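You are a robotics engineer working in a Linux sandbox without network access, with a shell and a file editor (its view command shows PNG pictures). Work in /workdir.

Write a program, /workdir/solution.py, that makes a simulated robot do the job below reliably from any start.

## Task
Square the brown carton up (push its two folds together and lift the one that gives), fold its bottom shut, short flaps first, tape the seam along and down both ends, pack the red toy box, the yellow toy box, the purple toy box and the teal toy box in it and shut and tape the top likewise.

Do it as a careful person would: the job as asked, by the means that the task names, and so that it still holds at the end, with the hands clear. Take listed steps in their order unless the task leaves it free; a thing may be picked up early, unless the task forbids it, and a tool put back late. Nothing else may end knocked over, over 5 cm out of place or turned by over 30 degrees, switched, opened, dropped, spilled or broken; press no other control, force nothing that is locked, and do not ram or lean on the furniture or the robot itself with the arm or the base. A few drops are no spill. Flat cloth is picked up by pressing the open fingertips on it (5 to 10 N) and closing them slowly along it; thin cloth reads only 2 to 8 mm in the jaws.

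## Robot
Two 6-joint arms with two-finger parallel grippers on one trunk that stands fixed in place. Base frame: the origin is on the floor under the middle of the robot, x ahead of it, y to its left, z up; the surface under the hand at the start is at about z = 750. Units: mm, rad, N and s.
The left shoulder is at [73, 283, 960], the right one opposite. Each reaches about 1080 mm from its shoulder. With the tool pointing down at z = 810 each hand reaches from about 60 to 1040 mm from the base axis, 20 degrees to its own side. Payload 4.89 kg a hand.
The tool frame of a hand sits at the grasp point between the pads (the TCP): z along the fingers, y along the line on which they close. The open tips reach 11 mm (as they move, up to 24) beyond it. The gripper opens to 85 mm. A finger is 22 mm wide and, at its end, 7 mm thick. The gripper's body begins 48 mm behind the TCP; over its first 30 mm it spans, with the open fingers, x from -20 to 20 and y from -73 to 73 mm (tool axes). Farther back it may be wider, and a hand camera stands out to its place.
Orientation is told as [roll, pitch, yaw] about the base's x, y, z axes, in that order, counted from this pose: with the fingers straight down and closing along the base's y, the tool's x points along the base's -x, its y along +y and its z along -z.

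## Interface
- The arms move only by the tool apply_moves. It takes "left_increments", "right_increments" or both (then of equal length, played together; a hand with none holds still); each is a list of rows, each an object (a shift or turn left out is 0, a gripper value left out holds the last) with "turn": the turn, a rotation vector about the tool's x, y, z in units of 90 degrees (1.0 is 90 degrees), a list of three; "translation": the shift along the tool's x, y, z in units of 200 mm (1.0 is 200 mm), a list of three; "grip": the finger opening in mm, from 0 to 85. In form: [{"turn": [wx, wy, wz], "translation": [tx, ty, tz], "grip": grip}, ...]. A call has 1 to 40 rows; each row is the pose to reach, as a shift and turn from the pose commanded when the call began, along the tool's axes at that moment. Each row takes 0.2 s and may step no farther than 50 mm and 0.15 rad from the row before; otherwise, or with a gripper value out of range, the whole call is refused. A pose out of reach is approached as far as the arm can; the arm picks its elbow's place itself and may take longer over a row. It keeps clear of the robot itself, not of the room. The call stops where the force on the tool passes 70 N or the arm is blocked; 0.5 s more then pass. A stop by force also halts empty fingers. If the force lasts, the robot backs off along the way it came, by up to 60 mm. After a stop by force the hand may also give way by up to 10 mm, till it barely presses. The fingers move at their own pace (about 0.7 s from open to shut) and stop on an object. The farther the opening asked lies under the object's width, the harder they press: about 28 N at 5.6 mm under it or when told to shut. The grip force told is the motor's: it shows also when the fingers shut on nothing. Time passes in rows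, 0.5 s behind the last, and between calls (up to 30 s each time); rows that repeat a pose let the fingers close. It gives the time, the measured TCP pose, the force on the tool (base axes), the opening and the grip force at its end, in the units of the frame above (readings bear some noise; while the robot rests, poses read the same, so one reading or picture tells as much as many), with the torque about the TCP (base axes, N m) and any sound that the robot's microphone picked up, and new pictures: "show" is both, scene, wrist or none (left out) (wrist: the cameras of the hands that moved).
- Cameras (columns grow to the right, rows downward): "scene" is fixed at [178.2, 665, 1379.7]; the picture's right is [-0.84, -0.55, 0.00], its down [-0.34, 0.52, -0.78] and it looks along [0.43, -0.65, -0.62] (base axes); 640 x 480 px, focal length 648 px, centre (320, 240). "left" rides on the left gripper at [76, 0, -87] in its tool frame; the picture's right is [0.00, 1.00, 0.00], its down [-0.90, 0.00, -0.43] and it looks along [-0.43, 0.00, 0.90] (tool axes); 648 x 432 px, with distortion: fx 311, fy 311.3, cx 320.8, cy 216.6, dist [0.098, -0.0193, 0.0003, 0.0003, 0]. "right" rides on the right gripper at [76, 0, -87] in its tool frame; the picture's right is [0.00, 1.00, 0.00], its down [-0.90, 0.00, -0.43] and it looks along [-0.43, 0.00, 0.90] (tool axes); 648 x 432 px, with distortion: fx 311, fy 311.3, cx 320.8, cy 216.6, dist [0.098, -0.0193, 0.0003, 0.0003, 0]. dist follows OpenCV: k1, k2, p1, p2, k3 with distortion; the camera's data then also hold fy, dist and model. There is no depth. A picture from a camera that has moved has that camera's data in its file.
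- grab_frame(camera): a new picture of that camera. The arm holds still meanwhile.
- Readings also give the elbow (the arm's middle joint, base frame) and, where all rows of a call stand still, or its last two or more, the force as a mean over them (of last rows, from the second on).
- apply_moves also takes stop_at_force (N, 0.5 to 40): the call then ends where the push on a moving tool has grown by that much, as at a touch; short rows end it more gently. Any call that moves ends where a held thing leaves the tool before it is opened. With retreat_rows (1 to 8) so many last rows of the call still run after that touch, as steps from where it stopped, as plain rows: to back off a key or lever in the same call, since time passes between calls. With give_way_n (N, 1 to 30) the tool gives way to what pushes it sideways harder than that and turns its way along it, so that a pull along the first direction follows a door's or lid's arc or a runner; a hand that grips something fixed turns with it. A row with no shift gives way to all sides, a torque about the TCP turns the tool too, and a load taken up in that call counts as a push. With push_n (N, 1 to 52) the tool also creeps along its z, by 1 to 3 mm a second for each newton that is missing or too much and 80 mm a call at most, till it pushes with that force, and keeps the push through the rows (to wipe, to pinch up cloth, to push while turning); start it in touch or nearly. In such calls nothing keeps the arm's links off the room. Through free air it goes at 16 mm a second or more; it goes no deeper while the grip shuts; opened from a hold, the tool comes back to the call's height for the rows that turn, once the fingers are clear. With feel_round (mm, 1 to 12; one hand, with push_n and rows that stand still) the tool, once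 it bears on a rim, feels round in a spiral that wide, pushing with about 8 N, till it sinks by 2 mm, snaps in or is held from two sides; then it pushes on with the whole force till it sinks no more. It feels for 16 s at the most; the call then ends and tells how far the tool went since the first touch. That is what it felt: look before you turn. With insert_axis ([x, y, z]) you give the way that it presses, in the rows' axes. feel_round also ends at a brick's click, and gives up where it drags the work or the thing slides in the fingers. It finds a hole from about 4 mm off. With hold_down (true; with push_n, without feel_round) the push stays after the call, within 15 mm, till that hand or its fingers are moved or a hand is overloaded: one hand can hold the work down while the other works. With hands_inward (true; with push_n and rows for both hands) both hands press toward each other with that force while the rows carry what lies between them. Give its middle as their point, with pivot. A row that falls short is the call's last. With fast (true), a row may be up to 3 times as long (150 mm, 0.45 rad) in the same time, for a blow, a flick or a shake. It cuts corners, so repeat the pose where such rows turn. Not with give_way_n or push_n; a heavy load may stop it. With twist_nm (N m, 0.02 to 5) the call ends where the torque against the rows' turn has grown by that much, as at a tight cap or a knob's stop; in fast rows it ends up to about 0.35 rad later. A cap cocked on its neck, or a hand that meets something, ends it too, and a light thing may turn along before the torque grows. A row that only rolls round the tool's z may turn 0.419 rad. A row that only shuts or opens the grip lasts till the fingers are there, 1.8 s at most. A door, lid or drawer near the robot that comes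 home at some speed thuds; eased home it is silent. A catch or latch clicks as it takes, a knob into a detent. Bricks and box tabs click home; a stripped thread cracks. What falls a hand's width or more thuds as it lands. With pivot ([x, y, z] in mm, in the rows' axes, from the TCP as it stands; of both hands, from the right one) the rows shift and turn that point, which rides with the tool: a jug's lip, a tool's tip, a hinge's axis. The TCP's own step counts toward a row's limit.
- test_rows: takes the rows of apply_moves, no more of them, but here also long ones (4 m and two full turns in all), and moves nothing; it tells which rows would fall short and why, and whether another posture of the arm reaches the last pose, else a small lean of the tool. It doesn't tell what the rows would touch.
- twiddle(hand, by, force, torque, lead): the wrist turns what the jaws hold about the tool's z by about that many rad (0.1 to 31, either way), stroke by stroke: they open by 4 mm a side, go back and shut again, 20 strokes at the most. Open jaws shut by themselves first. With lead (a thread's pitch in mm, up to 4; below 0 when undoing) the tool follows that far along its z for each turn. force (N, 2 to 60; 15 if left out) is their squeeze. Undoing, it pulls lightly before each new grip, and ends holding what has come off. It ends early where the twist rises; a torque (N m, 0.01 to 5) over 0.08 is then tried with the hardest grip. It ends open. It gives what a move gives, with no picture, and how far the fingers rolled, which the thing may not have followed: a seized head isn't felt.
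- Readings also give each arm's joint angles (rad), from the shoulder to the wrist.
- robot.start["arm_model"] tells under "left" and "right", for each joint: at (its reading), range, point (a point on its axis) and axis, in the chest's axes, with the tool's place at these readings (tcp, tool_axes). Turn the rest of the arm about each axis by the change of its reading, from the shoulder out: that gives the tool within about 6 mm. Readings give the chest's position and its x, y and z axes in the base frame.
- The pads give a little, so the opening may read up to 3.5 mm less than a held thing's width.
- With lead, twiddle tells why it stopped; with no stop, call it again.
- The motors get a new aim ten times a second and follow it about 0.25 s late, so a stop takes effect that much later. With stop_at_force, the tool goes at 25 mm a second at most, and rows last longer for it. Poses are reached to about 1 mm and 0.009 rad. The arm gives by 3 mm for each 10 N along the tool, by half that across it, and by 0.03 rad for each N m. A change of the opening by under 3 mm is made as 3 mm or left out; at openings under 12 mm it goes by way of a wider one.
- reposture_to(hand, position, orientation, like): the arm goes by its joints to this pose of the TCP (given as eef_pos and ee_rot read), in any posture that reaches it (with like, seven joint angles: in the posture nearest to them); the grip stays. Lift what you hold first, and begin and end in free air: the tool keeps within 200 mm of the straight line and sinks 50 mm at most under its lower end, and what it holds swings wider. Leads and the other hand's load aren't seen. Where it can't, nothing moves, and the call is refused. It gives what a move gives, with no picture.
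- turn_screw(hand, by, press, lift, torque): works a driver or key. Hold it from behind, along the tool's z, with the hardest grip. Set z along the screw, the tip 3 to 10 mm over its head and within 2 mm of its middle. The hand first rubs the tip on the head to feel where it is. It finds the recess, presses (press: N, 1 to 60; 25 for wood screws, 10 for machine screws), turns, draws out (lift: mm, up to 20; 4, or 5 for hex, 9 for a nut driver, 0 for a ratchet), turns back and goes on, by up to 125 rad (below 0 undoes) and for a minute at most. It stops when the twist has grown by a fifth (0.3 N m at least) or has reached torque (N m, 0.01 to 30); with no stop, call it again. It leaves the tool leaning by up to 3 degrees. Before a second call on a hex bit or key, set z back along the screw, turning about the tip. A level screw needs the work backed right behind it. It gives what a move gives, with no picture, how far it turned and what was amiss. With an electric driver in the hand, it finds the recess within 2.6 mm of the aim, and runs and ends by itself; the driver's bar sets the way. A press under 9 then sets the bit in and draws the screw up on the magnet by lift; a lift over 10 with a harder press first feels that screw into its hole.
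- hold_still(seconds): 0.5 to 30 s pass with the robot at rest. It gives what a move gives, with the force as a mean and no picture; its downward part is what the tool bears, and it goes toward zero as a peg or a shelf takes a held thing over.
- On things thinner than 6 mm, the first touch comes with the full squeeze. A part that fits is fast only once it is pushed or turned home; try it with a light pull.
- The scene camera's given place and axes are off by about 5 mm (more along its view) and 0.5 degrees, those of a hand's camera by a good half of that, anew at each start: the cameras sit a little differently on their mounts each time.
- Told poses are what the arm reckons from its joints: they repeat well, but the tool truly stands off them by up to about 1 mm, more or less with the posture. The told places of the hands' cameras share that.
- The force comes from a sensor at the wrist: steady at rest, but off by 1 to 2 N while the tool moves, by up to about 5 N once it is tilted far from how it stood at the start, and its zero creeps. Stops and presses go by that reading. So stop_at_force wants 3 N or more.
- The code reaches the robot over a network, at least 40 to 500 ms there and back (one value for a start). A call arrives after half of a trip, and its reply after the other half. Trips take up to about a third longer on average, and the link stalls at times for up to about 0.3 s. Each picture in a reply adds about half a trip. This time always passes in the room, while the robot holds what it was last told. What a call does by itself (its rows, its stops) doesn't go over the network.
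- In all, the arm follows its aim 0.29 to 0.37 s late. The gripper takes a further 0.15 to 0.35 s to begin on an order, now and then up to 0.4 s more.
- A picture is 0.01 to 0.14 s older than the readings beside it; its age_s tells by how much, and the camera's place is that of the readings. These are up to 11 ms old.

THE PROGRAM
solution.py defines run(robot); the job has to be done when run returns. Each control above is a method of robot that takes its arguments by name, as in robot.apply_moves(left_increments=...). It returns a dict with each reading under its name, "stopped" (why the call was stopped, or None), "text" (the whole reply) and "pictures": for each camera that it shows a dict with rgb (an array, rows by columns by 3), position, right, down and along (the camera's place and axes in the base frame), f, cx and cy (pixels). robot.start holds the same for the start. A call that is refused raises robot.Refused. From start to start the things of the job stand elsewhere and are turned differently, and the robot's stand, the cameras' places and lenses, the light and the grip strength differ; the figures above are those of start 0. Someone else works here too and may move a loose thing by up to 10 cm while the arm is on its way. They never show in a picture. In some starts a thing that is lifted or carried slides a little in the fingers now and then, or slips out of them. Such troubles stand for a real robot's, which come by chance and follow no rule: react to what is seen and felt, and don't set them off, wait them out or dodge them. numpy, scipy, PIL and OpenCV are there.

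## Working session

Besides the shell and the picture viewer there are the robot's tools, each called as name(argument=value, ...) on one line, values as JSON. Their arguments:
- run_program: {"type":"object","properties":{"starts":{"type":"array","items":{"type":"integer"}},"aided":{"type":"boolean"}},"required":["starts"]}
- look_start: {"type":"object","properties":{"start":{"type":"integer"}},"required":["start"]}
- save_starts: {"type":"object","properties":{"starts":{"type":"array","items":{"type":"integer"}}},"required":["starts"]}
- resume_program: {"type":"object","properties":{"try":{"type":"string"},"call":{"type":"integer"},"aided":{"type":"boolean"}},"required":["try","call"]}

Start 0 reads:
time: 0.0
left_eef_pos: [702.6, 344.8, 1016.3]
left_ee_rot: [0.0, 0.0, 0.0]
left_contact_force: [0.0, 0.0, 0.0]
left_moment: [0.0, 0.0, 0.0]
left_grip_width: 85.1
left_gripper_force: 0.0
left_joint angles: [-0.093, 0.368, 0.0, 1.456, 1.826, 1.571, -0.093]
left_elbow: [212.8, 427.0, 1355.9]
right_eef_pos: [589.8, -280.7, 1086.2]
right_ee_rot: [0.0, 0.0, 0.0]
right_contact_force: [0.0, 0.0, 0.0]
right_moment: [0.0, 0.0, 0.0]
right_grip_width: 85.1
right_gripper_force: 0.1
right_joint angles: [0.01, 0.101, 0.0, 1.609, 1.71, 1.571, 0.01]
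right_elbow: [102.9, -412.9, 1382.8]
chest position: [0.1, -0.0, 960.0]
chest axes: [[1.0, 0.0, 0.0], [0.0, 1.0, 0.0], [0.0, 0.0, 1.0]]
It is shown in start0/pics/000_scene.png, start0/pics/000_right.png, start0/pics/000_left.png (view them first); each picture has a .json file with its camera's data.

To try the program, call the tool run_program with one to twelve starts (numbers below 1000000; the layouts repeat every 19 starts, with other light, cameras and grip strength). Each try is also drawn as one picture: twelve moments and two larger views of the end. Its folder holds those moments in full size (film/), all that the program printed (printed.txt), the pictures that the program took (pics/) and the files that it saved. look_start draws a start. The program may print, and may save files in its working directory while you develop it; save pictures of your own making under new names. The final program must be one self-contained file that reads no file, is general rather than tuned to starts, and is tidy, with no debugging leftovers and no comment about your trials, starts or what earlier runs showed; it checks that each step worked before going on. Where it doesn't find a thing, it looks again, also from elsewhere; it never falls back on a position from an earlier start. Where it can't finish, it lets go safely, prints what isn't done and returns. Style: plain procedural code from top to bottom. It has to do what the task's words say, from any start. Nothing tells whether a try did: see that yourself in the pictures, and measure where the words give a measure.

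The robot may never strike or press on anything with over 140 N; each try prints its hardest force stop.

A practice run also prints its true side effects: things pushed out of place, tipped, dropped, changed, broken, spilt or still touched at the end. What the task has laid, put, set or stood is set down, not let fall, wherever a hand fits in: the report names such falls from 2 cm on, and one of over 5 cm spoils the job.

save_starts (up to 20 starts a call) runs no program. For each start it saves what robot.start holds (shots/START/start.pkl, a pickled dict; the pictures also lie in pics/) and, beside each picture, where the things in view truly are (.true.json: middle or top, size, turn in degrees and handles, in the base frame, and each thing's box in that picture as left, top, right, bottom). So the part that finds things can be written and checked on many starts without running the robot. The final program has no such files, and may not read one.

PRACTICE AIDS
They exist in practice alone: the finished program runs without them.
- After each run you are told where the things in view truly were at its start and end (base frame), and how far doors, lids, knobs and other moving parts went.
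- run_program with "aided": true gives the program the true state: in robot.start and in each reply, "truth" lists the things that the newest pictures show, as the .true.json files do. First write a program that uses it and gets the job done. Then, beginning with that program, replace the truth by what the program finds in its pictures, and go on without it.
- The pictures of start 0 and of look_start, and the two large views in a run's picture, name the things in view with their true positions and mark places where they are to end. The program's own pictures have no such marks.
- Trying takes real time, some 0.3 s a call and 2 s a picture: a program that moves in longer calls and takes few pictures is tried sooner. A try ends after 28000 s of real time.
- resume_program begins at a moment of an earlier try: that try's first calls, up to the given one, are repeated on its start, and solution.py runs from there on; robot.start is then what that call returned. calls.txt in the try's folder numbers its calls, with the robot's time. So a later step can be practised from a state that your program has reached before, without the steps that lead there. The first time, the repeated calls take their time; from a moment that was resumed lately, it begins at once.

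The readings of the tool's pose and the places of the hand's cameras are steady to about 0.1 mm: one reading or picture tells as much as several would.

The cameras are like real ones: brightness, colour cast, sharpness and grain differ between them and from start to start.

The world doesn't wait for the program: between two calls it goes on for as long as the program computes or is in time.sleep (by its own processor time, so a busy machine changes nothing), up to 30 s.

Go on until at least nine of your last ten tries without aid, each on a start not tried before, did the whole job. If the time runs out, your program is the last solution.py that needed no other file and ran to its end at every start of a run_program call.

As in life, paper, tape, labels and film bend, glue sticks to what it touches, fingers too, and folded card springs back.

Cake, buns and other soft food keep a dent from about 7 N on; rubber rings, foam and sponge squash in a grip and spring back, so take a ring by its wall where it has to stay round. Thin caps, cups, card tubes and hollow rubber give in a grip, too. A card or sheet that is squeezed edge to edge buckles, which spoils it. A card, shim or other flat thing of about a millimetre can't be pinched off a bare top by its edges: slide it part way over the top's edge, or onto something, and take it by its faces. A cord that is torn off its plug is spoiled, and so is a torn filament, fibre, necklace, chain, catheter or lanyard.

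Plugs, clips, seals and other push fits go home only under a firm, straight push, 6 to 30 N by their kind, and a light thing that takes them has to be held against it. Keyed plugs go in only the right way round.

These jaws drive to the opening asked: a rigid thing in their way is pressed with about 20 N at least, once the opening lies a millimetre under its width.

```bash
cd /workdir; ls -laR . | head -50; nproc; free -g; python3 -c "import numpy, scipy, cv2, PIL; print(numpy.__version__, scipy.__version__, cv2.__version__, PIL.__version__)"; python3 --version
```

```text
.:
total 16
drwxr-xr-x  4 agent agent 4096 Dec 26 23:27 .
drwxr-xr-x 22 root  root  4096 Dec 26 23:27 ..
drwxr-xr-x  2 agent agent 4096 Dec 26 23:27 pics
drwxr-xr-x  3 agent agent 4096 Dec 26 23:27 start0

./pics:
total 8
drwxr-xr-x 2 agent agent 4096 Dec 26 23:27 .
drwxr-xr-x 4 agent agent 4096 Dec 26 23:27 ..

./start0:
total 12
drwxr-xr-x 3 agent agent 4096 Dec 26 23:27 .
drwxr-xr-x 4 agent agent 4096 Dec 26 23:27 ..
drwxr-xr-x 2 agent agent 4096 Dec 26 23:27 pics

./start0/pics:
total 1056
drwxr-xr-x 2 agent agent   4096 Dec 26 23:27 .
drwxr-xr-x 3 agent agent   4096 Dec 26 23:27 ..
-rw-r--r-- 1 agent agent    268 Jan  1  1970 000_left.json
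-rw-r--r-- 1 agent agent 275946 Jan  1  1970 000_left.png
-rw-r--r-- 1 agent agent    272 Jan  1  1970 000_right.json
-rw-r--r-- 1 agent agent 353095 Jan  1  1970 000_right.png
-rw-r--r-- 1 agent agent    196 Jan  1  1970 000_scene.json
-rw-r--r-- 1 agent agent 425502 Jan  1  1970 000_scene.png
2
               total        used        free      shared  buff/cache   available
Mem:               3           0           3           0           0           3
Swap:              0           0           0
2.3.5 1.16.1 4.12.0 12.3.0
Python 3.13.15
```

View /workdir/start0/pics/000_scene.png

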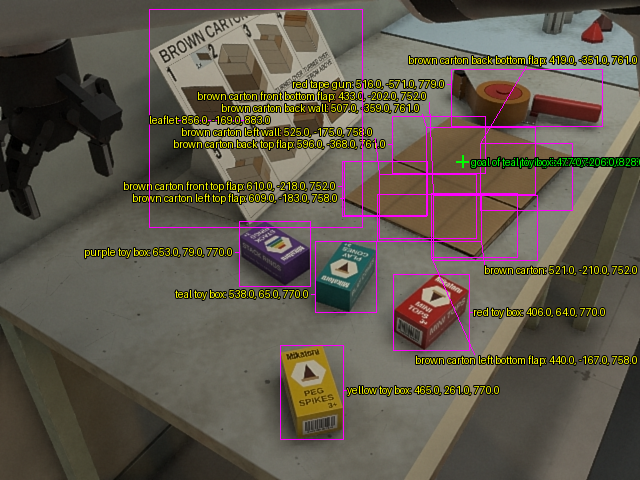

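View /workdir/start0/pics/000_left.png

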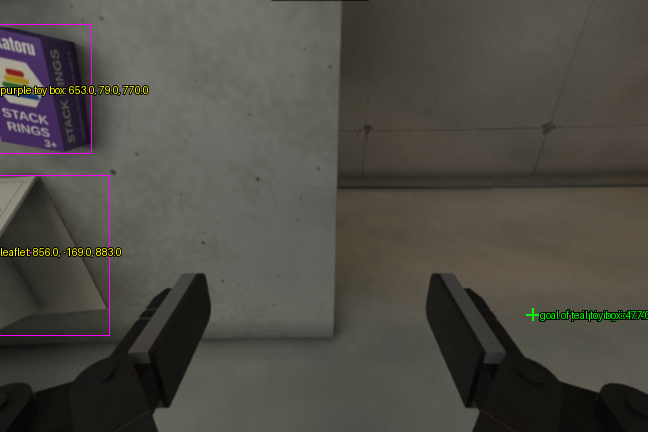

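View /workdir/start0/pics/000_right.png

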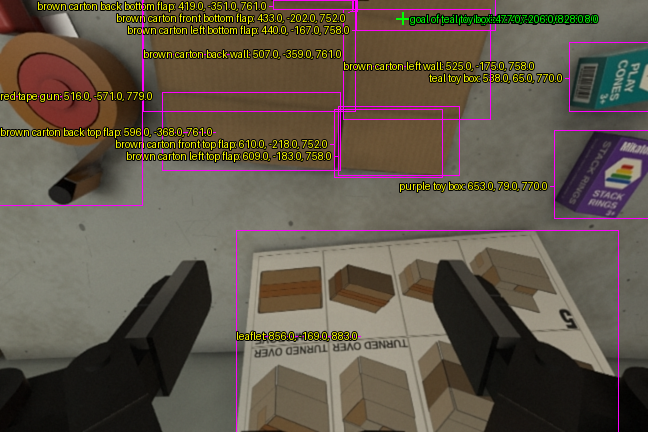

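save_starts(starts=[0,1,2,3,4,5,6,7,8,9,10,11,12,13,14,15,16,17,18])

```text
shots/0: start.pkl, pics/000_scene.true.json, pics/000_right.true.json, pics/000_left.true.json
shots/1: start.pkl, pics/000_scene.true.json, pics/000_right.true.json, pics/000_left.true.json
shots/2: start.pkl, pics/000_scene.true.json, pics/000_right.true.json, pics/000_left.true.json
shots/3: start.pkl, pics/000_scene.true.json, pics/000_right.true.json, pics/000_left.true.json
shots/4: start.pkl, pics/000_scene.true.json, pics/000_right.true.json, pics/000_left.true.json
shots/5: start.pkl, pics/000_scene.true.json, pics/000_right.true.json, pics/000_left.true.json
shots/6: start.pkl, pics/000_scene.true.json, pics/000_right.true.json, pics/000_left.true.json
shots/7: start.pkl, pics/000_scene.true.json, pics/000_right.true.json, pics/000_left.true.json
shots/8: start.pkl, pics/000_scene.true.json, pics/000_right.true.json, pics/000_left.true.json
shots/9: start.pkl, pics/000_scene.true.json, pics/000_right.true.json, pics/000_left.true.json
shots/10: start.pkl, pics/000_scene.true.json, pics/000_right.true.json, pics/000_left.true.json
shots/11: start.pkl, pics/000_scene.true.json, pics/000_right.true.json, pics/000_left.true.json
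shots/12: start.pkl, pics/000_scene.true.json, pics/000_right.true.json, pics/000_left.true.json
shots/13: start.pkl, pics/000_scene.true.json, pics/000_right.true.json, pics/000_left.true.json
shots/14: start.pkl, pics/000_scene.true.json, pics/000_right.true.json, pics/000_left.true.json
shots/15: start.pkl, pics/000_scene.true.json, pics/000_right.true.json, pics/000_left.true.json
shots/16: start.pkl, pics/000_scene.true.json, pics/000_right.true.json, pics/000_left.true.json
shots/17: start.pkl, pics/000_scene.true.json, pics/000_right.true.json, pics/000_left.true.json
shots/18: start.pkl, pics/000_scene.true.json, pics/000_right.true.json, pics/000_left.true.json
```

```bash
cd /workdir; cat start0/pics/*.json; ls -R shots | head -40
```

```text
{"position": [624.9, 344.8, 1102.1], "right": [0.0013, 1.0, 0.0006], "down": [0.9023, -0.0014, 0.4311], "along": [0.4311, -0.0, -0.9023], "f": 311.0, "cx": 320.8, "cy": 216.6, "fy": 311.3, "dist": [0.098, -0.0193, 0.0003, 0.0003, 0], "model": "radial", "age_s": 0.045}{"position": [512.1, -280.5, 1172.6], "right": [0.0007, 1.0, -0.0001], "down": [0.9023, -0.0006, 0.4311], "along": [0.4311, -0.0003, -0.9023], "f": 311.0, "cx": 320.8, "cy": 216.6, "fy": 311.3, "dist": [0.098, -0.0193, 0.0003, 0.0003, 0], "model": "radial", "age_s": 0.03}{"position": [178.2, 665.0, 1379.7], "right": [-0.8355, -0.5496, 0.0], "down": [-0.3428, 0.5211, -0.7817], "along": [0.4296, -0.653, -0.6237], "f": 647.6, "cx": 320.0, "cy": 240.0, "age_s": 0.044}shots:
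0
1
10
11
12
13
14
15
16
17
18
2
3
4
5
6
7
8
9

shots/0:
pics
start.pkl

shots/0/pics:
000_left.json
000_left.png
000_left.true.json
000_right.json
000_right.png
000_right.true.json
000_scene.json
000_scene.png
000_scene.true.json

shots/1:
pics
start.pkl
```

```bash
cd /workdir; cat shots/0/pics/000_scene.true.json; echo; python3 -c "
import pickle
d=pickle.load(open('shots/0/start.pkl','rb'))
for k,v in d.items():
    if k=='pictures':
        for c,p in v.items(): print(c,{a:(b if a!='rgb' else b.shape) for a,b in p.items()})
    else: print(k,':',v)
"
```

```text
{"time_s": 0.0, "things": [{"name": "brown carton", "centre": [521.0, -210.0, 752.0], "size": [220.0, 101.0, 4.0], "yaw": -95.0, "tilt": 0, "foot_top_z": [750.0, 753.0], "box": [377, 194, 481, 241]}, {"name": "red toy box", "centre": [406.0, 64.0, 770.0], "size": [52.0, 96.0, 40.0], "yaw": 171.0, "tilt": 0, "foot_top_z": [750.0, 790.0], "box": [393, 274, 469, 350]}, {"name": "brown carton inside", "top": [477.0, -206.0, 828.0], "size": [208.0, 138.0], "yaw": -95.0}, {"name": "yellow toy box", "centre": [465.0, 261.0, 770.0], "size": [52.0, 96.0, 40.0], "yaw": -133.0, "tilt": 0, "foot_top_z": [750.0, 790.0], "box": [280, 345, 343, 439]}, {"name": "purple toy box", "centre": [653.0, 79.0, 770.0], "size": [52.0, 96.0, 40.0], "yaw": 80.0, "tilt": 0, "foot_top_z": [750.0, 790.0], "box": [239, 221, 310, 286]}, {"name": "teal toy box", "centre": [538.0, 65.0, 770.0], "size": [52.0, 96.0, 40.0], "yaw": 9.0, "tilt": 0, "foot_top_z": [750.0, 790.0], "box": [315, 241, 376, 312]}, {"name": "brown carton back top flap", "centre": [596.0, -368.0, 761.0], "handles": [[625.0, -370.0, 761.0]], "moves": "turns", "axis": [0.09, 1.0, 0.0], "pivot": [558.0, -364.0, 761.0], "now": 0.0, "shut_open": [90.0, 0.0], "box": [392, 116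, 485, 173]}, {"name": "brown carton front top flap", "centre": [610.0, -218.0, 752.0], "handles": [[639.0, -221.0, 752.0]], "moves": "turns", "axis": [-0.09, -1.0, 0.0], "pivot": [572.0, -215.0, 752.0], "now": 0.0, "shut_open": [90.0, 0.0], "box": [342, 161, 426, 216]}, {"name": "brown carton left top flap", "centre": [609.0, -183.0, 758.0], "handles": [[639.0, -186.0, 758.0]], "moves": "turns", "axis": [0.09, 1.0, -0.03], "pivot": [571.0, -179.0, 758.0], "now": 0.0, "shut_open": [90.0, 0.0], "box": [344, 161, 427, 215]}, {"name": "brown carton back wall", "centre": [507.0, -359.0, 761.0], "moves": "turns", "axis": [-1.0, 0.09, 0.0], "pivot": [497.0, -469.0, 759.0], "now": 178.0, "shut_open": [90.0, 0.0], "box": [426, 127, 535, 194]}, {"name": "brown carton left wall", "centre": [525.0, -175.0, 758.0], "moves": "turns", "axis": [-1.0, 0.09, 0.0], "pivot": [518.0, -250.0, 759.0], "now": 2.0, "shut_open": [90.0, 0.0], "box": [379, 174, 476, 238]}, {"name": "brown carton back bottom flap", "centre": [419.0, -351.0, 761.0], "handles": [[386.0, -384.0, 761.0]], "moves": "turns", "axis": [-0.09, -1.0, 0.0], "pivot": [457.0, -354.0, 761.0], "now": 0.0, "shut_open": [90.0, 0.0], "box": [480, 143, 572, 210]}, {"name": "brown carton front bottom flap", "centre": [433.0, -202.0, 752.0], "handles": [[407.0, -163.0, 752.0]], "moves": "turns", "axis": [0.09, 1.0, 0.0], "pivot": [471.0, -205.0, 752.0], "now": 0.0, "shut_open": [90.0, 0.0], "box": [433, 195, 537, 260]}, {"name": "brown carton left bottom flap", "centre": [440.0, -167.0, 758.0], "handles": [[408.0, -188.0, 759.0]], "moves": "turns", "axis": [-0.09, -1.0, 0.03], "pivot": [478.0, -171.0, 758.0], "now": 0.0, "shut_open": [90.0, 0.0], "box": [431, 193, 517, 257]}, {"name": "leaflet", "centre": [856.0, -169.0, 883.0], "size":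 [420.0, 193.0, 265.0], "yaw": -85.0, "tilt": 0, "foot_top_z": [750.0, 1015.0], "box": [149, 9, 362, 227]}, {"name": "red tape gun", "centre": [516.0, -571.0, 779.0], "size": [307.0, 125.0, 58.0], "yaw": 10.0, "tilt": 0, "foot_top_z": [750.0, 808.0], "handles": [[427.0, -604.0, 779.0]], "box": [451, 69, 602, 126]}]}
stopped : None
text : time: 0.0
left_eef_pos: [702.6, 344.8, 1016.3]
left_ee_rot: [0.0, 0.0, 0.0]
left_contact_force: [0.0, 0.0, 0.0]
left_moment: [0.0, 0.0, 0.0]
left_grip_width: 85.1
left_gripper_force: 0.0
left_joint angles: [-0.093, 0.368, 0.0, 1.456, 1.826, 1.571, -0.093]
left_elbow: [212.8, 427.0, 1355.9]
right_eef_pos: [589.8, -280.7, 1086.2]
right_ee_rot: [0.0, 0.0, 0.0]
right_contact_force: [0.0, 0.0, 0.0]
right_moment: [0.0, 0.0, 0.0]
right_grip_width: 85.1
right_gripper_force: 0.1
right_joint angles: [0.01, 0.101, 0.0, 1.609, 1.71, 1.571, 0.01]
right_elbow: [102.9, -412.9, 1382.8]
chest position: [0.1, -0.0, 960.0]
chest axes: [[1.0, 0.0, 0.0], [0.0, 1.0, 0.0], [0.0, 0.0, 1.0]]
time : 0.0
left_eef_pos : [702.6, 344.8, 1016.3]
left_ee_rot : [0.0, 0.0, 0.0]
left_contact_force : [0.0, 0.0, 0.0]
left_moment : [0.0, 0.0, 0.0]
left_grip_width : 85.1
left_gripper_force : 0.0
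left_joint angles : [-0.093, 0.368, 0.0, 1.456, 1.826, 1.571, -0.093]
left_elbow : [212.8, 427.0, 1355.9]
right_eef_pos : [589.8, -280.7, 1086.2]
right_ee_rot : [0.0, 0.0, 0.0]
right_contact_force : [0.0, 0.0, 0.0]
right_moment : [0.0, 0.0, 0.0]
right_grip_width : 85.1
right_gripper_force : 0.1
right_joint angles : [0.01, 0.101, 0.0, 1.609, 1.71, 1.571, 0.01]
right_elbow : [102.9, -412.9, 1382.8]
chest position : [0.1, -0.0, 960.0]
chest axes : [[1.0, 0.0, 0.0], [0.0, 1.0, 0.0], [0.0, 0.0, 1.0]]
scene {'position': array([ 178.2,  665. , 1379.7]), 'right': array([-0.8355, -0.5496,  0.    ]), 'down': array([-0.3428,  0.5211, -0.7817]), 'along': array([ 0.4296, -0.653 , -0.6237]), 'f': 647.6, 'cx': 320.0, 'cy': 240.0, 'age_s': 0.044, 'rgb': (480, 640, 3)}
right {'position': array([ 512.1, -280.5, 1172.6]), 'right': array([ 7.e-04,  1.e+00, -1.e-04]), 'down': array([ 9.023e-01, -6.000e-04,  4.311e-01]), 'along': array([ 4.311e-01, -3.000e-04, -9.023e-01]), 'f': 311.0, 'cx': 320.8, 'cy': 216.6, 'fy': 311.3, 'dist': array([ 0.098 , -0.0193,  0.0003,  0.0003,  0.    ]), 'model': 'radial', 'age_s': 0.03, 'rgb': (432, 648, 3)}
left {'position': array([ 624.9,  344.8, 1102.1]), 'right': array([1.3e-03, 1.0e+00, 6.0e-04]), 'down': array([ 0.9023, -0.0014,  0.4311]), 'along': array([ 0.4311, -0.    , -0.9023]), 'f': 311.0, 'cx': 320.8, 'cy': 216.6, 'fy': 311.3, 'dist': array([ 0.098 , -0.0193,  0.0003,  0.0003,  0.    ]), 'model': 'radial', 'age_s': 0.045, 'rgb': (432, 648, 3)}
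arm_model : {'left': {'at': [-0.09233, 0.36861, 0.0, 1.45578, 1.82509, 1.57132, -0.09303], 'range': [[-2.96706, 2.96706], [-1.65806, 1.95477], [0.0, 0.0], [0.03491, 2.86234], [-1.15192, 4.76475], [-2.96706, 2.96706], [-3.05433, 3.05433]], 'point': [[60.0, 420.0, 0.0], [72.7, 282.6, 0.0], [72.7, 282.6, 0.0], [213.1, 427.1, 396.5], [591.0, 462.1, 298.1], [602.7, 335.6, 298.1], [702.3, 344.9, 198.2]], 'axis': [[0.0, 0.0, -1.0], [-0.0922, 0.9957, 0.0], [0.0, 0.0, 0.0], [-0.0922, 0.9957, 0.0], [0.0922, -0.9957, 0.0], [0.9957, 0.0922, 0.0006], [-0.0006, -0.0006, 1.0]], 'slides': [False, False, False, False, False, False, False], 'tcp': [702.4, 345.0, 56.1], 'tool_axes': [[-1.0, 0.0008, -0.0006], [0.0008, 1.0, 0.0006], [0.0006, 0.0006, -1.0]]}, 'right': {'at': [0.0103, 0.10071, 0.0, 1.60972, 1.71095, 1.5708, 0.0103], 'range': [[-2.96706, 2.96706], [-1.65806, 1.95477], [0.0, 0.0], [0.03491, 2.86234], [-1.15192, 4.76475], [-2.96706, 2.96706], [-3.05433, 3.05433]], 'point': [[60.0, -420.0, 0.0], [58.6, -282.0, 0.0], [58.6, -282.0, 0.0], [102.7, -412.6, 422.8], [490.8, -408.6, 368.2], [489.5, -281.6, 368.2], [589.6, -280.6, 268.3]], 'axis': [[0.0, 0.0, 1.0], [-0.0102, 0.9999, 0.0], [0.0, 0.0, 0.0], [-0.0102, 0.9999, 0.0], [0.0102, -0.9999, 0.0], [-0.9999, -0.0102, -0.0004], [0.0004, 0.0, -1.0]], 'slides': [False, False, False, False, False, False, False], 'tcp': [589.6, -280.6, 126.2], 'tool_axes': [[-1.0, 0.0001, -0.0004], [0.0001, 1.0, 0.0], [0.0004, 0.0, -1.0]]}}
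```

```bash
cd /workdir; mkdir -p view; python3 -c "
from PIL import Image
im=Image.open('shots/0/pics/000_scene.png'); im.resize((1600,1200),Image.LANCZOS).save('view/s0.png')
W=Image.new('RGB',(640*3,480*3))
for i in range(9):
    W.paste(Image.open(f'shots/{i+1}/pics/000_scene.png'),((i%3)*640,(i//3)*480))
W.save('view/m1.png')
for i in range(9):
    W.paste(Image.open(f'shots/{i+10}/pics/000_scene.png'),((i%3)*640,(i//3)*480))
W.save('view/m2.png')
"
```

```text
(no output)
```

View /workdir/view/s0.png

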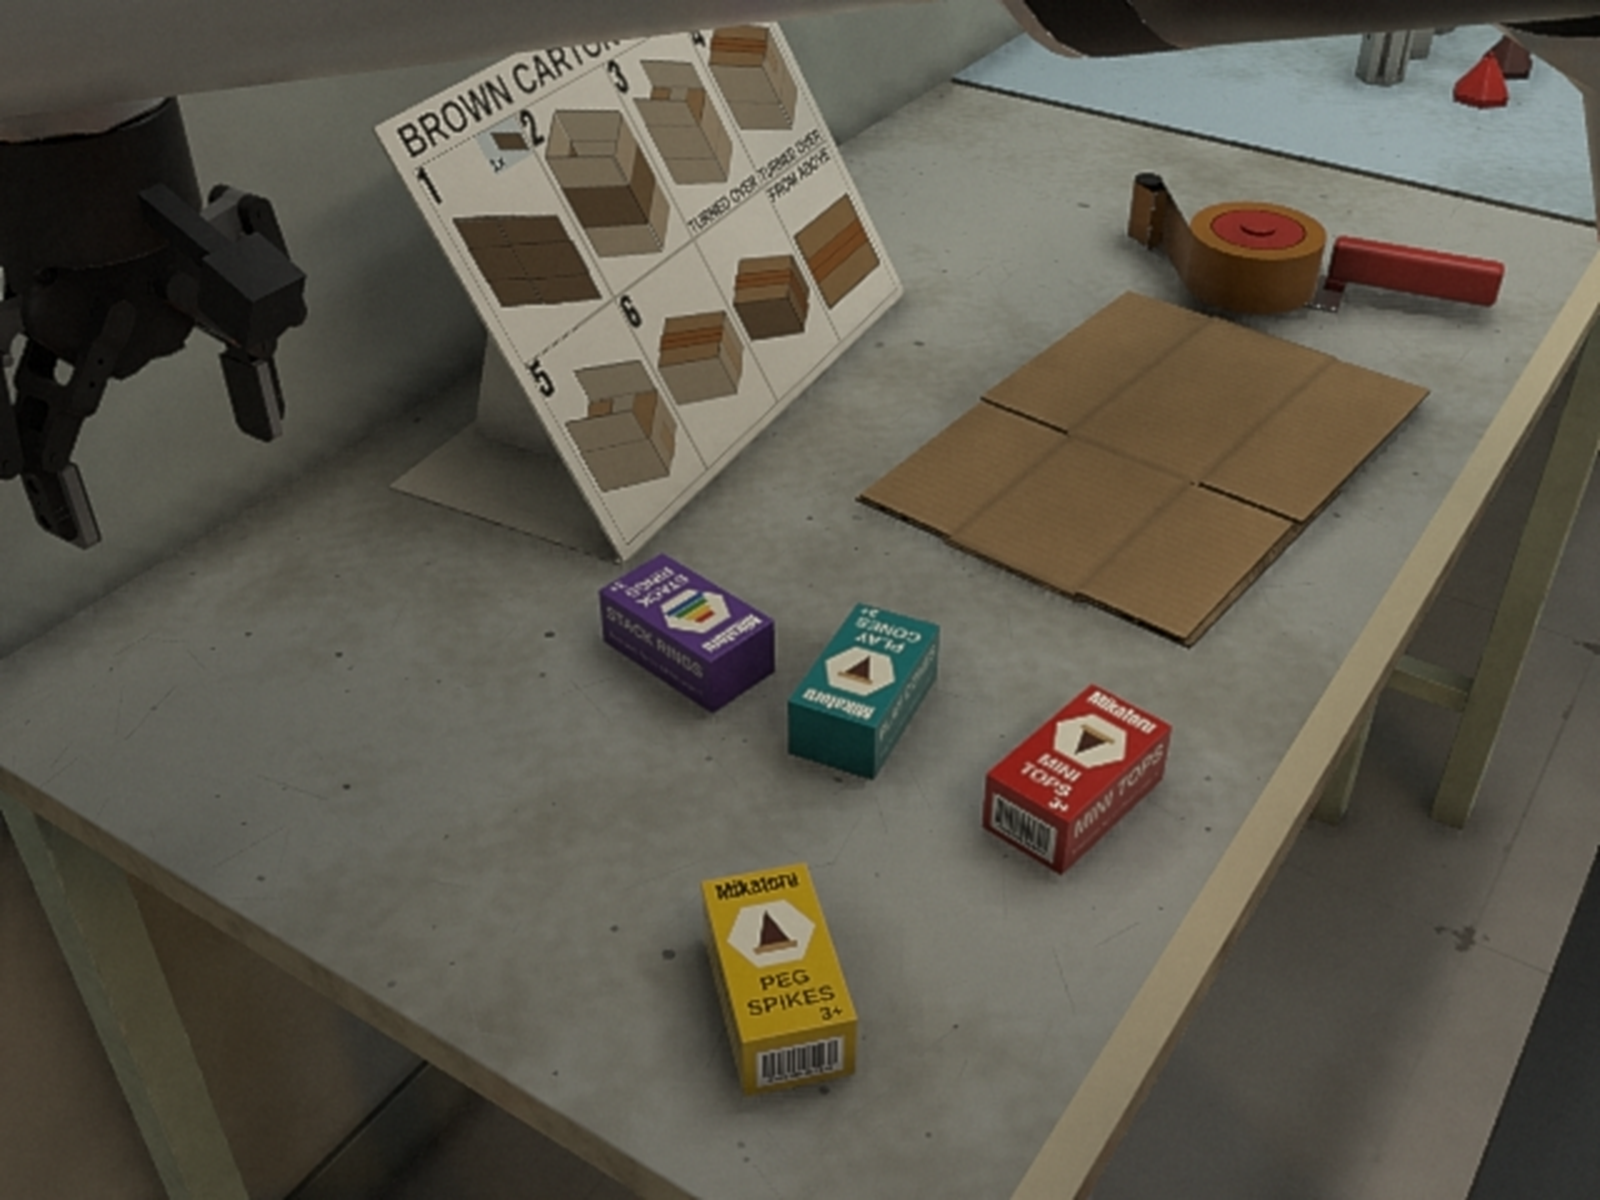

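View /workdir/view/m1.png

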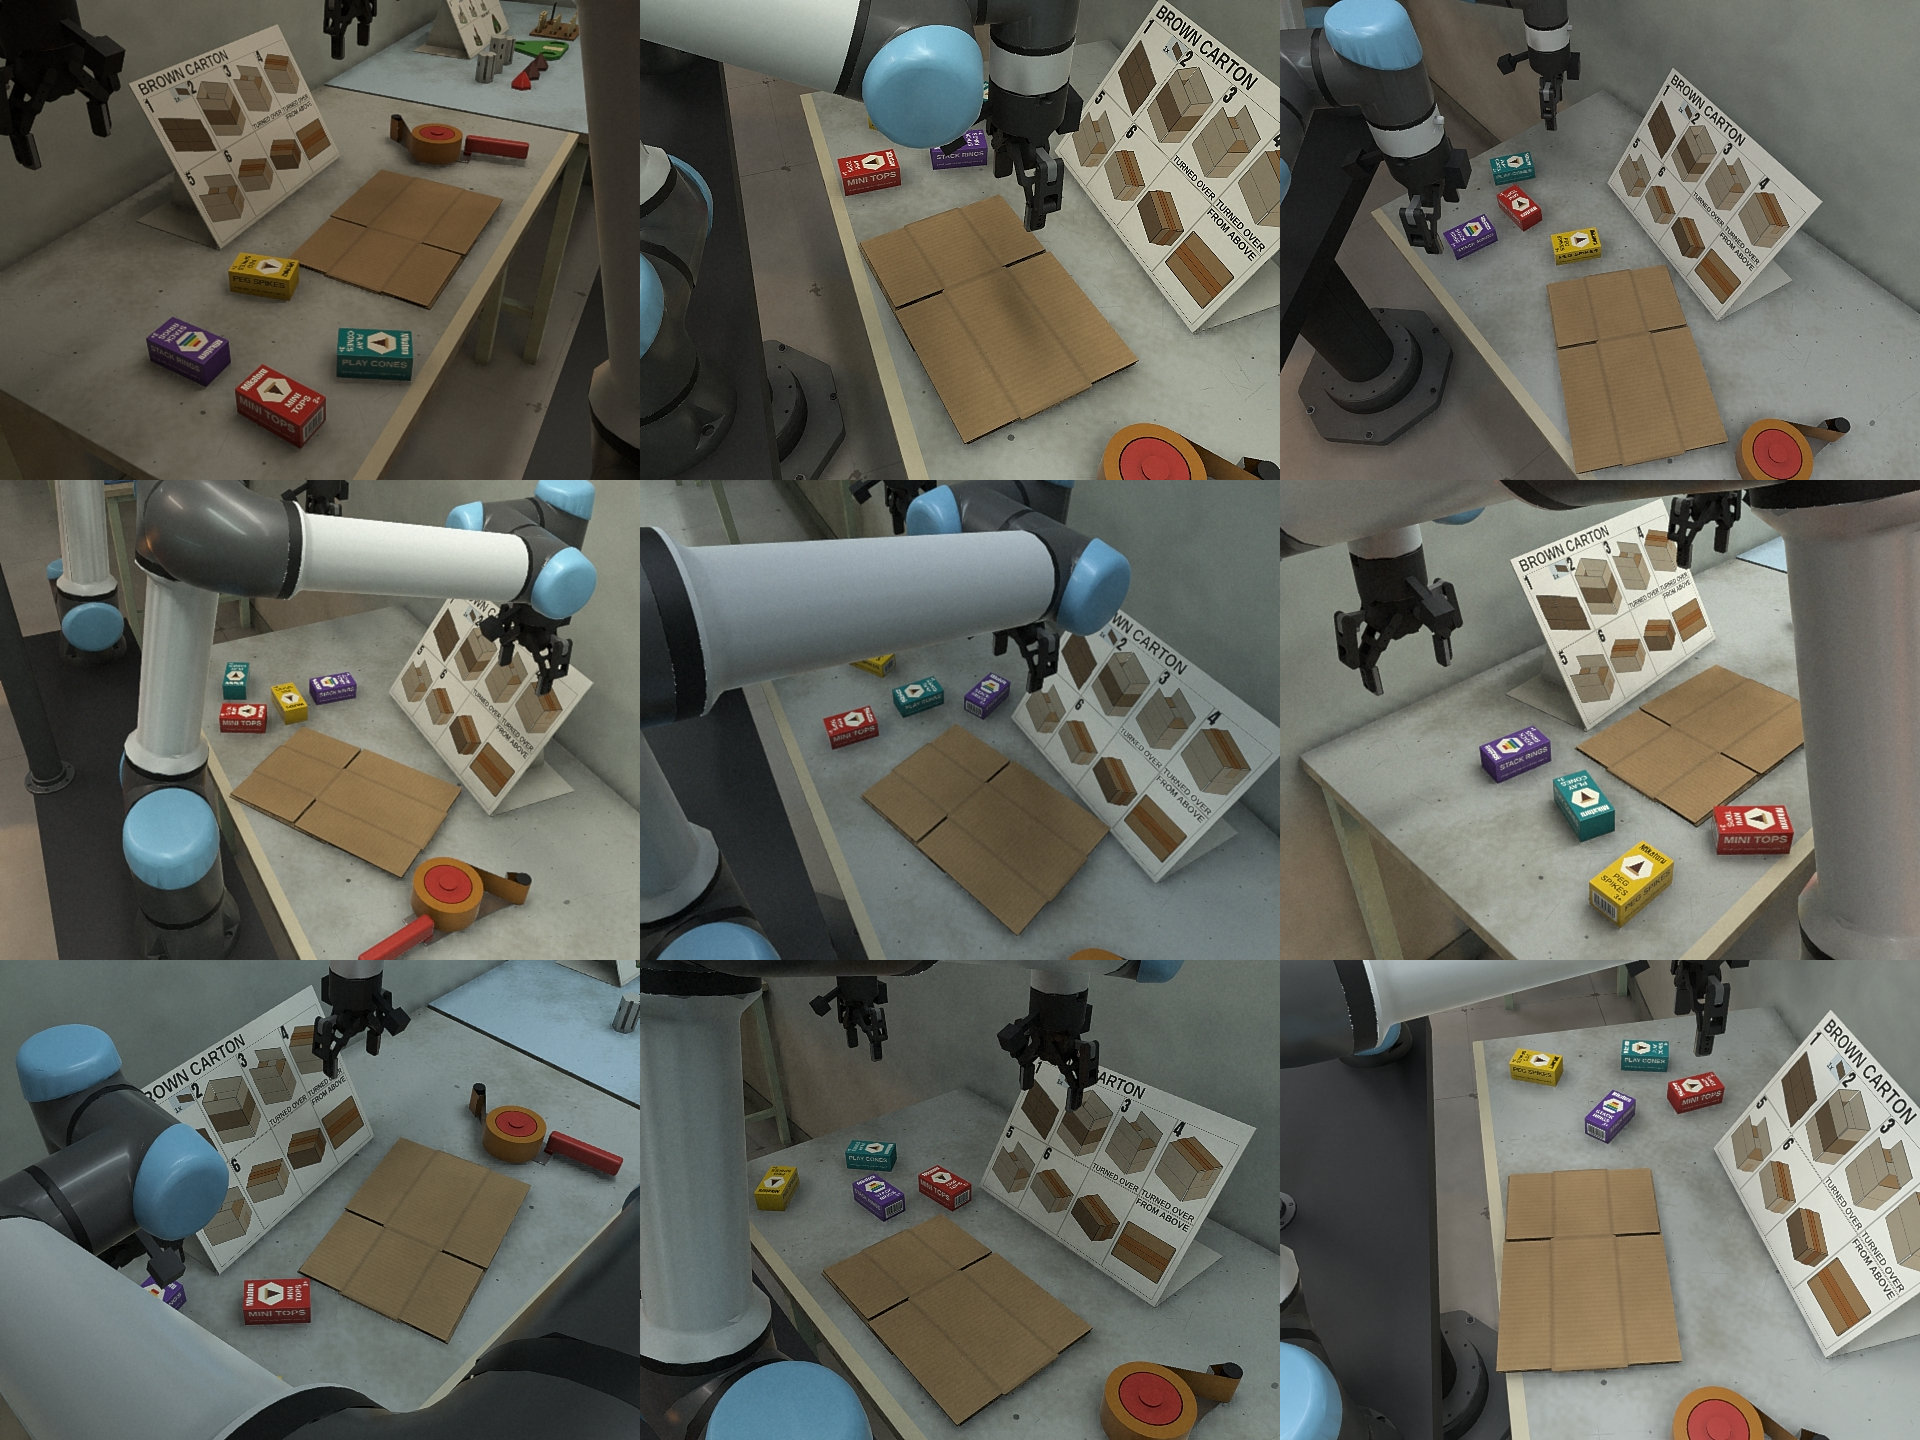

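View /workdir/view/m2.png

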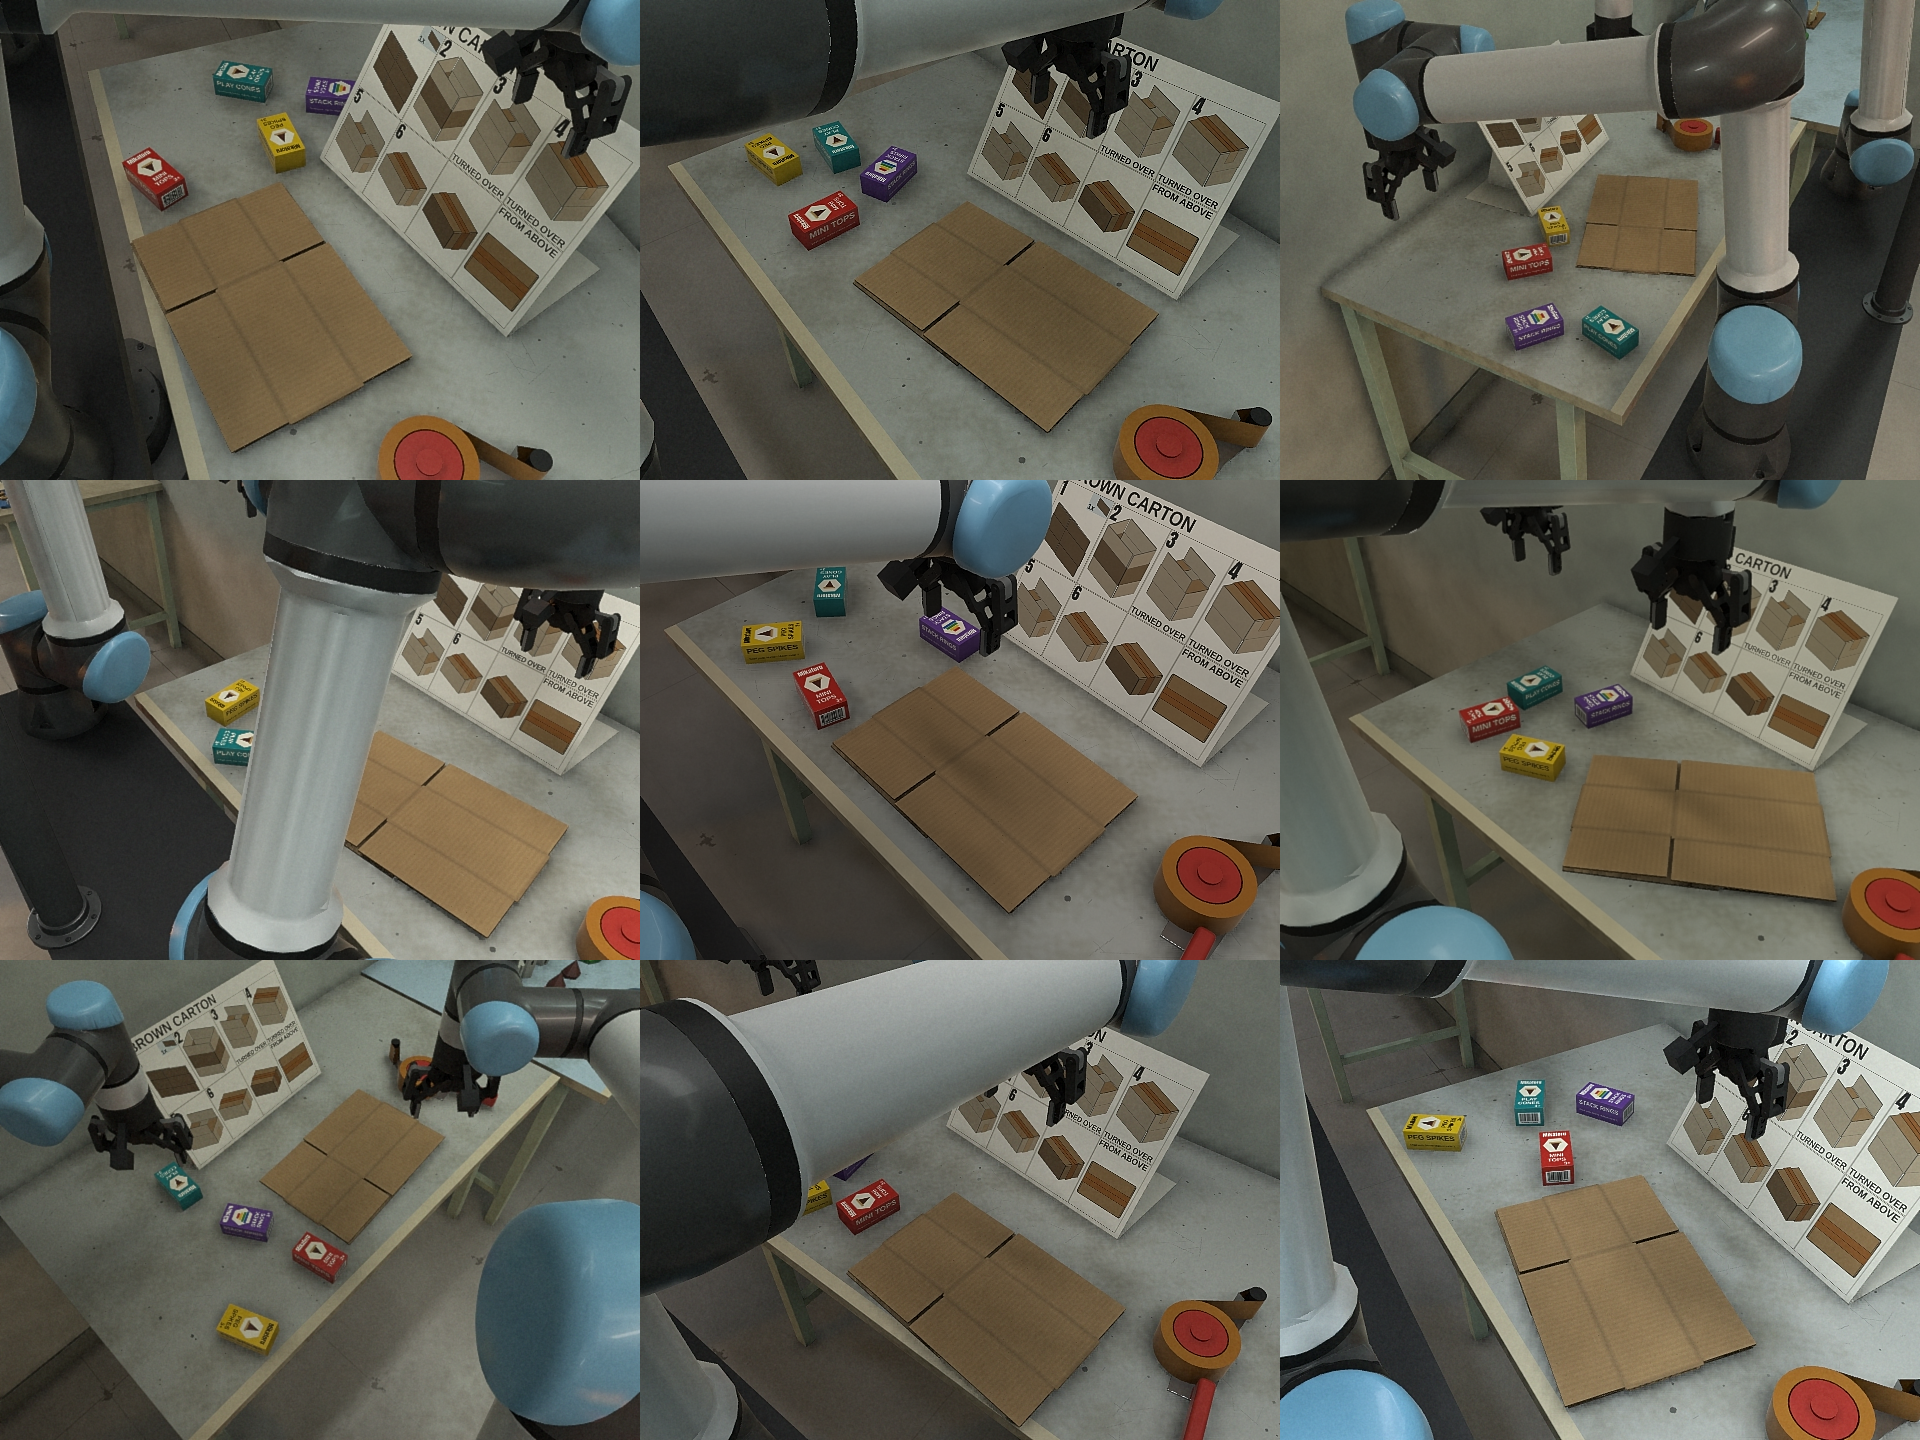

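```bash
cd /workdir; cat > tab.py <<'E'
import json,pickle,numpy as np
for s in range(19):
    T={}
    for c in ['scene','left','right']:
        for t in json.load(open(f'shots/{s}/pics/000_{c}.true.json'))['things']: T[t['name']]=t
    d=pickle.load(open(f'shots/{s}/start.pkl','rb'))
    def f(n):
        t=T.get(n)
        return '-' if t is None else '%s y%d'%([int(v) for v in t['centre']],t['yaw'])
    print(s,'carton',f('brown carton'),T['brown carton']['size'],'gun',f('red tape gun'),T.get('red tape gun',{}).get('handles'),'leaf',f('leaflet'))
    print('    ',[f(c+' toy box') for c in ['red','yellow','purple','teal']],T['red toy box']['size'])
    print('    L',d['left_eef_pos'],d['left_ee_rot'],'R',d['right_eef_pos'],d['right_ee_rot'],'chest',d['chest position'],d['chest axes'][0],'cam',d['pictures']['scene']['position'])
E
python3 tab.py
```

```text
0 carton [521, -210, 752] y-95 [220.0, 101.0, 4.0] gun [516, -571, 779] y10 [[427.0, -604.0, 779.0]] leaf [856, -169, 883] y-85
     ['[406, 64, 770] y171', '[465, 261, 770] y-133', '[653, 79, 770] y80', '[538, 65, 770] y9'] [52.0, 96.0, 40.0]
    L [702.6, 344.8, 1016.3] [0.0, 0.0, 0.0] R [589.8, -280.7, 1086.2] [0.0, 0.0, 0.0] chest [0.1, -0.0, 960.0] [1.0, 0.0, 0.0] cam [ 178.2  665.  1379.7]
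1 carton [487, -160, 752] y-90 [220.0, 101.0, 4.0] gun [516, -571, 779] y10 [[427.0, -604.0, 779.0]] leaf [821, -235, 883] y-90
     ['[440, 224, 770] y-95', '[604, 19, 770] y106', '[596, 206, 770] y90', '[382, 90, 770] y116'] [52.0, 96.0, 40.0]
    L [666.8, 261.0, 1073.3] [0.0, 0.0, 0.0] R [632.2, -306.4, 1038.5] [0.002, 0.001, 0.002] chest [-0.0, 0.3, 960.0] [1.0, 0.0004, 0.0] cam [ 131.7  649.6 1344.4]
2 carton [465, -271, 752] y-82 [220.0, 101.0, 4.0] gun - None leaf -
     ['[378, -39, 770] y-92', '[462, 96, 770] y48', '[540, -29, 770] y79', '[649, 79, 770] y26'] [52.0, 96.0, 40.0]
    L [556.6, 65.3, 1083.2] [0.0, 0.0, 0.0] R [489.4, -388.3, 989.4] [0.0, 0.0, 0.0] chest [-0.1, 0.4, 960.1] [1.0, 0.0004, 0.0] cam [ 264.  -847.  1446.5]
3 carton [775, -152, 752] y-75 [220.0, 101.0, 4.0] gun - None leaf [926, 88, 883] y-56
     ['[541, 104, 770] y-135', '[677, 7, 770] y-73', '[452, 15, 770] y-52', '[504, 224, 770] y-70'] [52.0, 96.0, 40.0]
    L [623.0, 181.0, 982.4] [0.0, -0.002, 0.0] R [524.0, -198.4, 1086.9] [0.0, 0.002, -0.002] chest [-0.0, 0.0, 960.1] [1.0, 0.0, 0.0] cam [ 768.2 -634.2 1637.3]Traceback (most recent call last):
  File "/workdir/tab.py", line 10, in <module>
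    print(s,'carton',f('brown carton'),T['brown carton']['size'],'gun',f('red tape gun'),T.get('red tape gun',{}).get('handles'),'leaf',f('leaflet'))
                                       ~^^^^^^^^^^^^^^^^
KeyError: 'brown carton'
```

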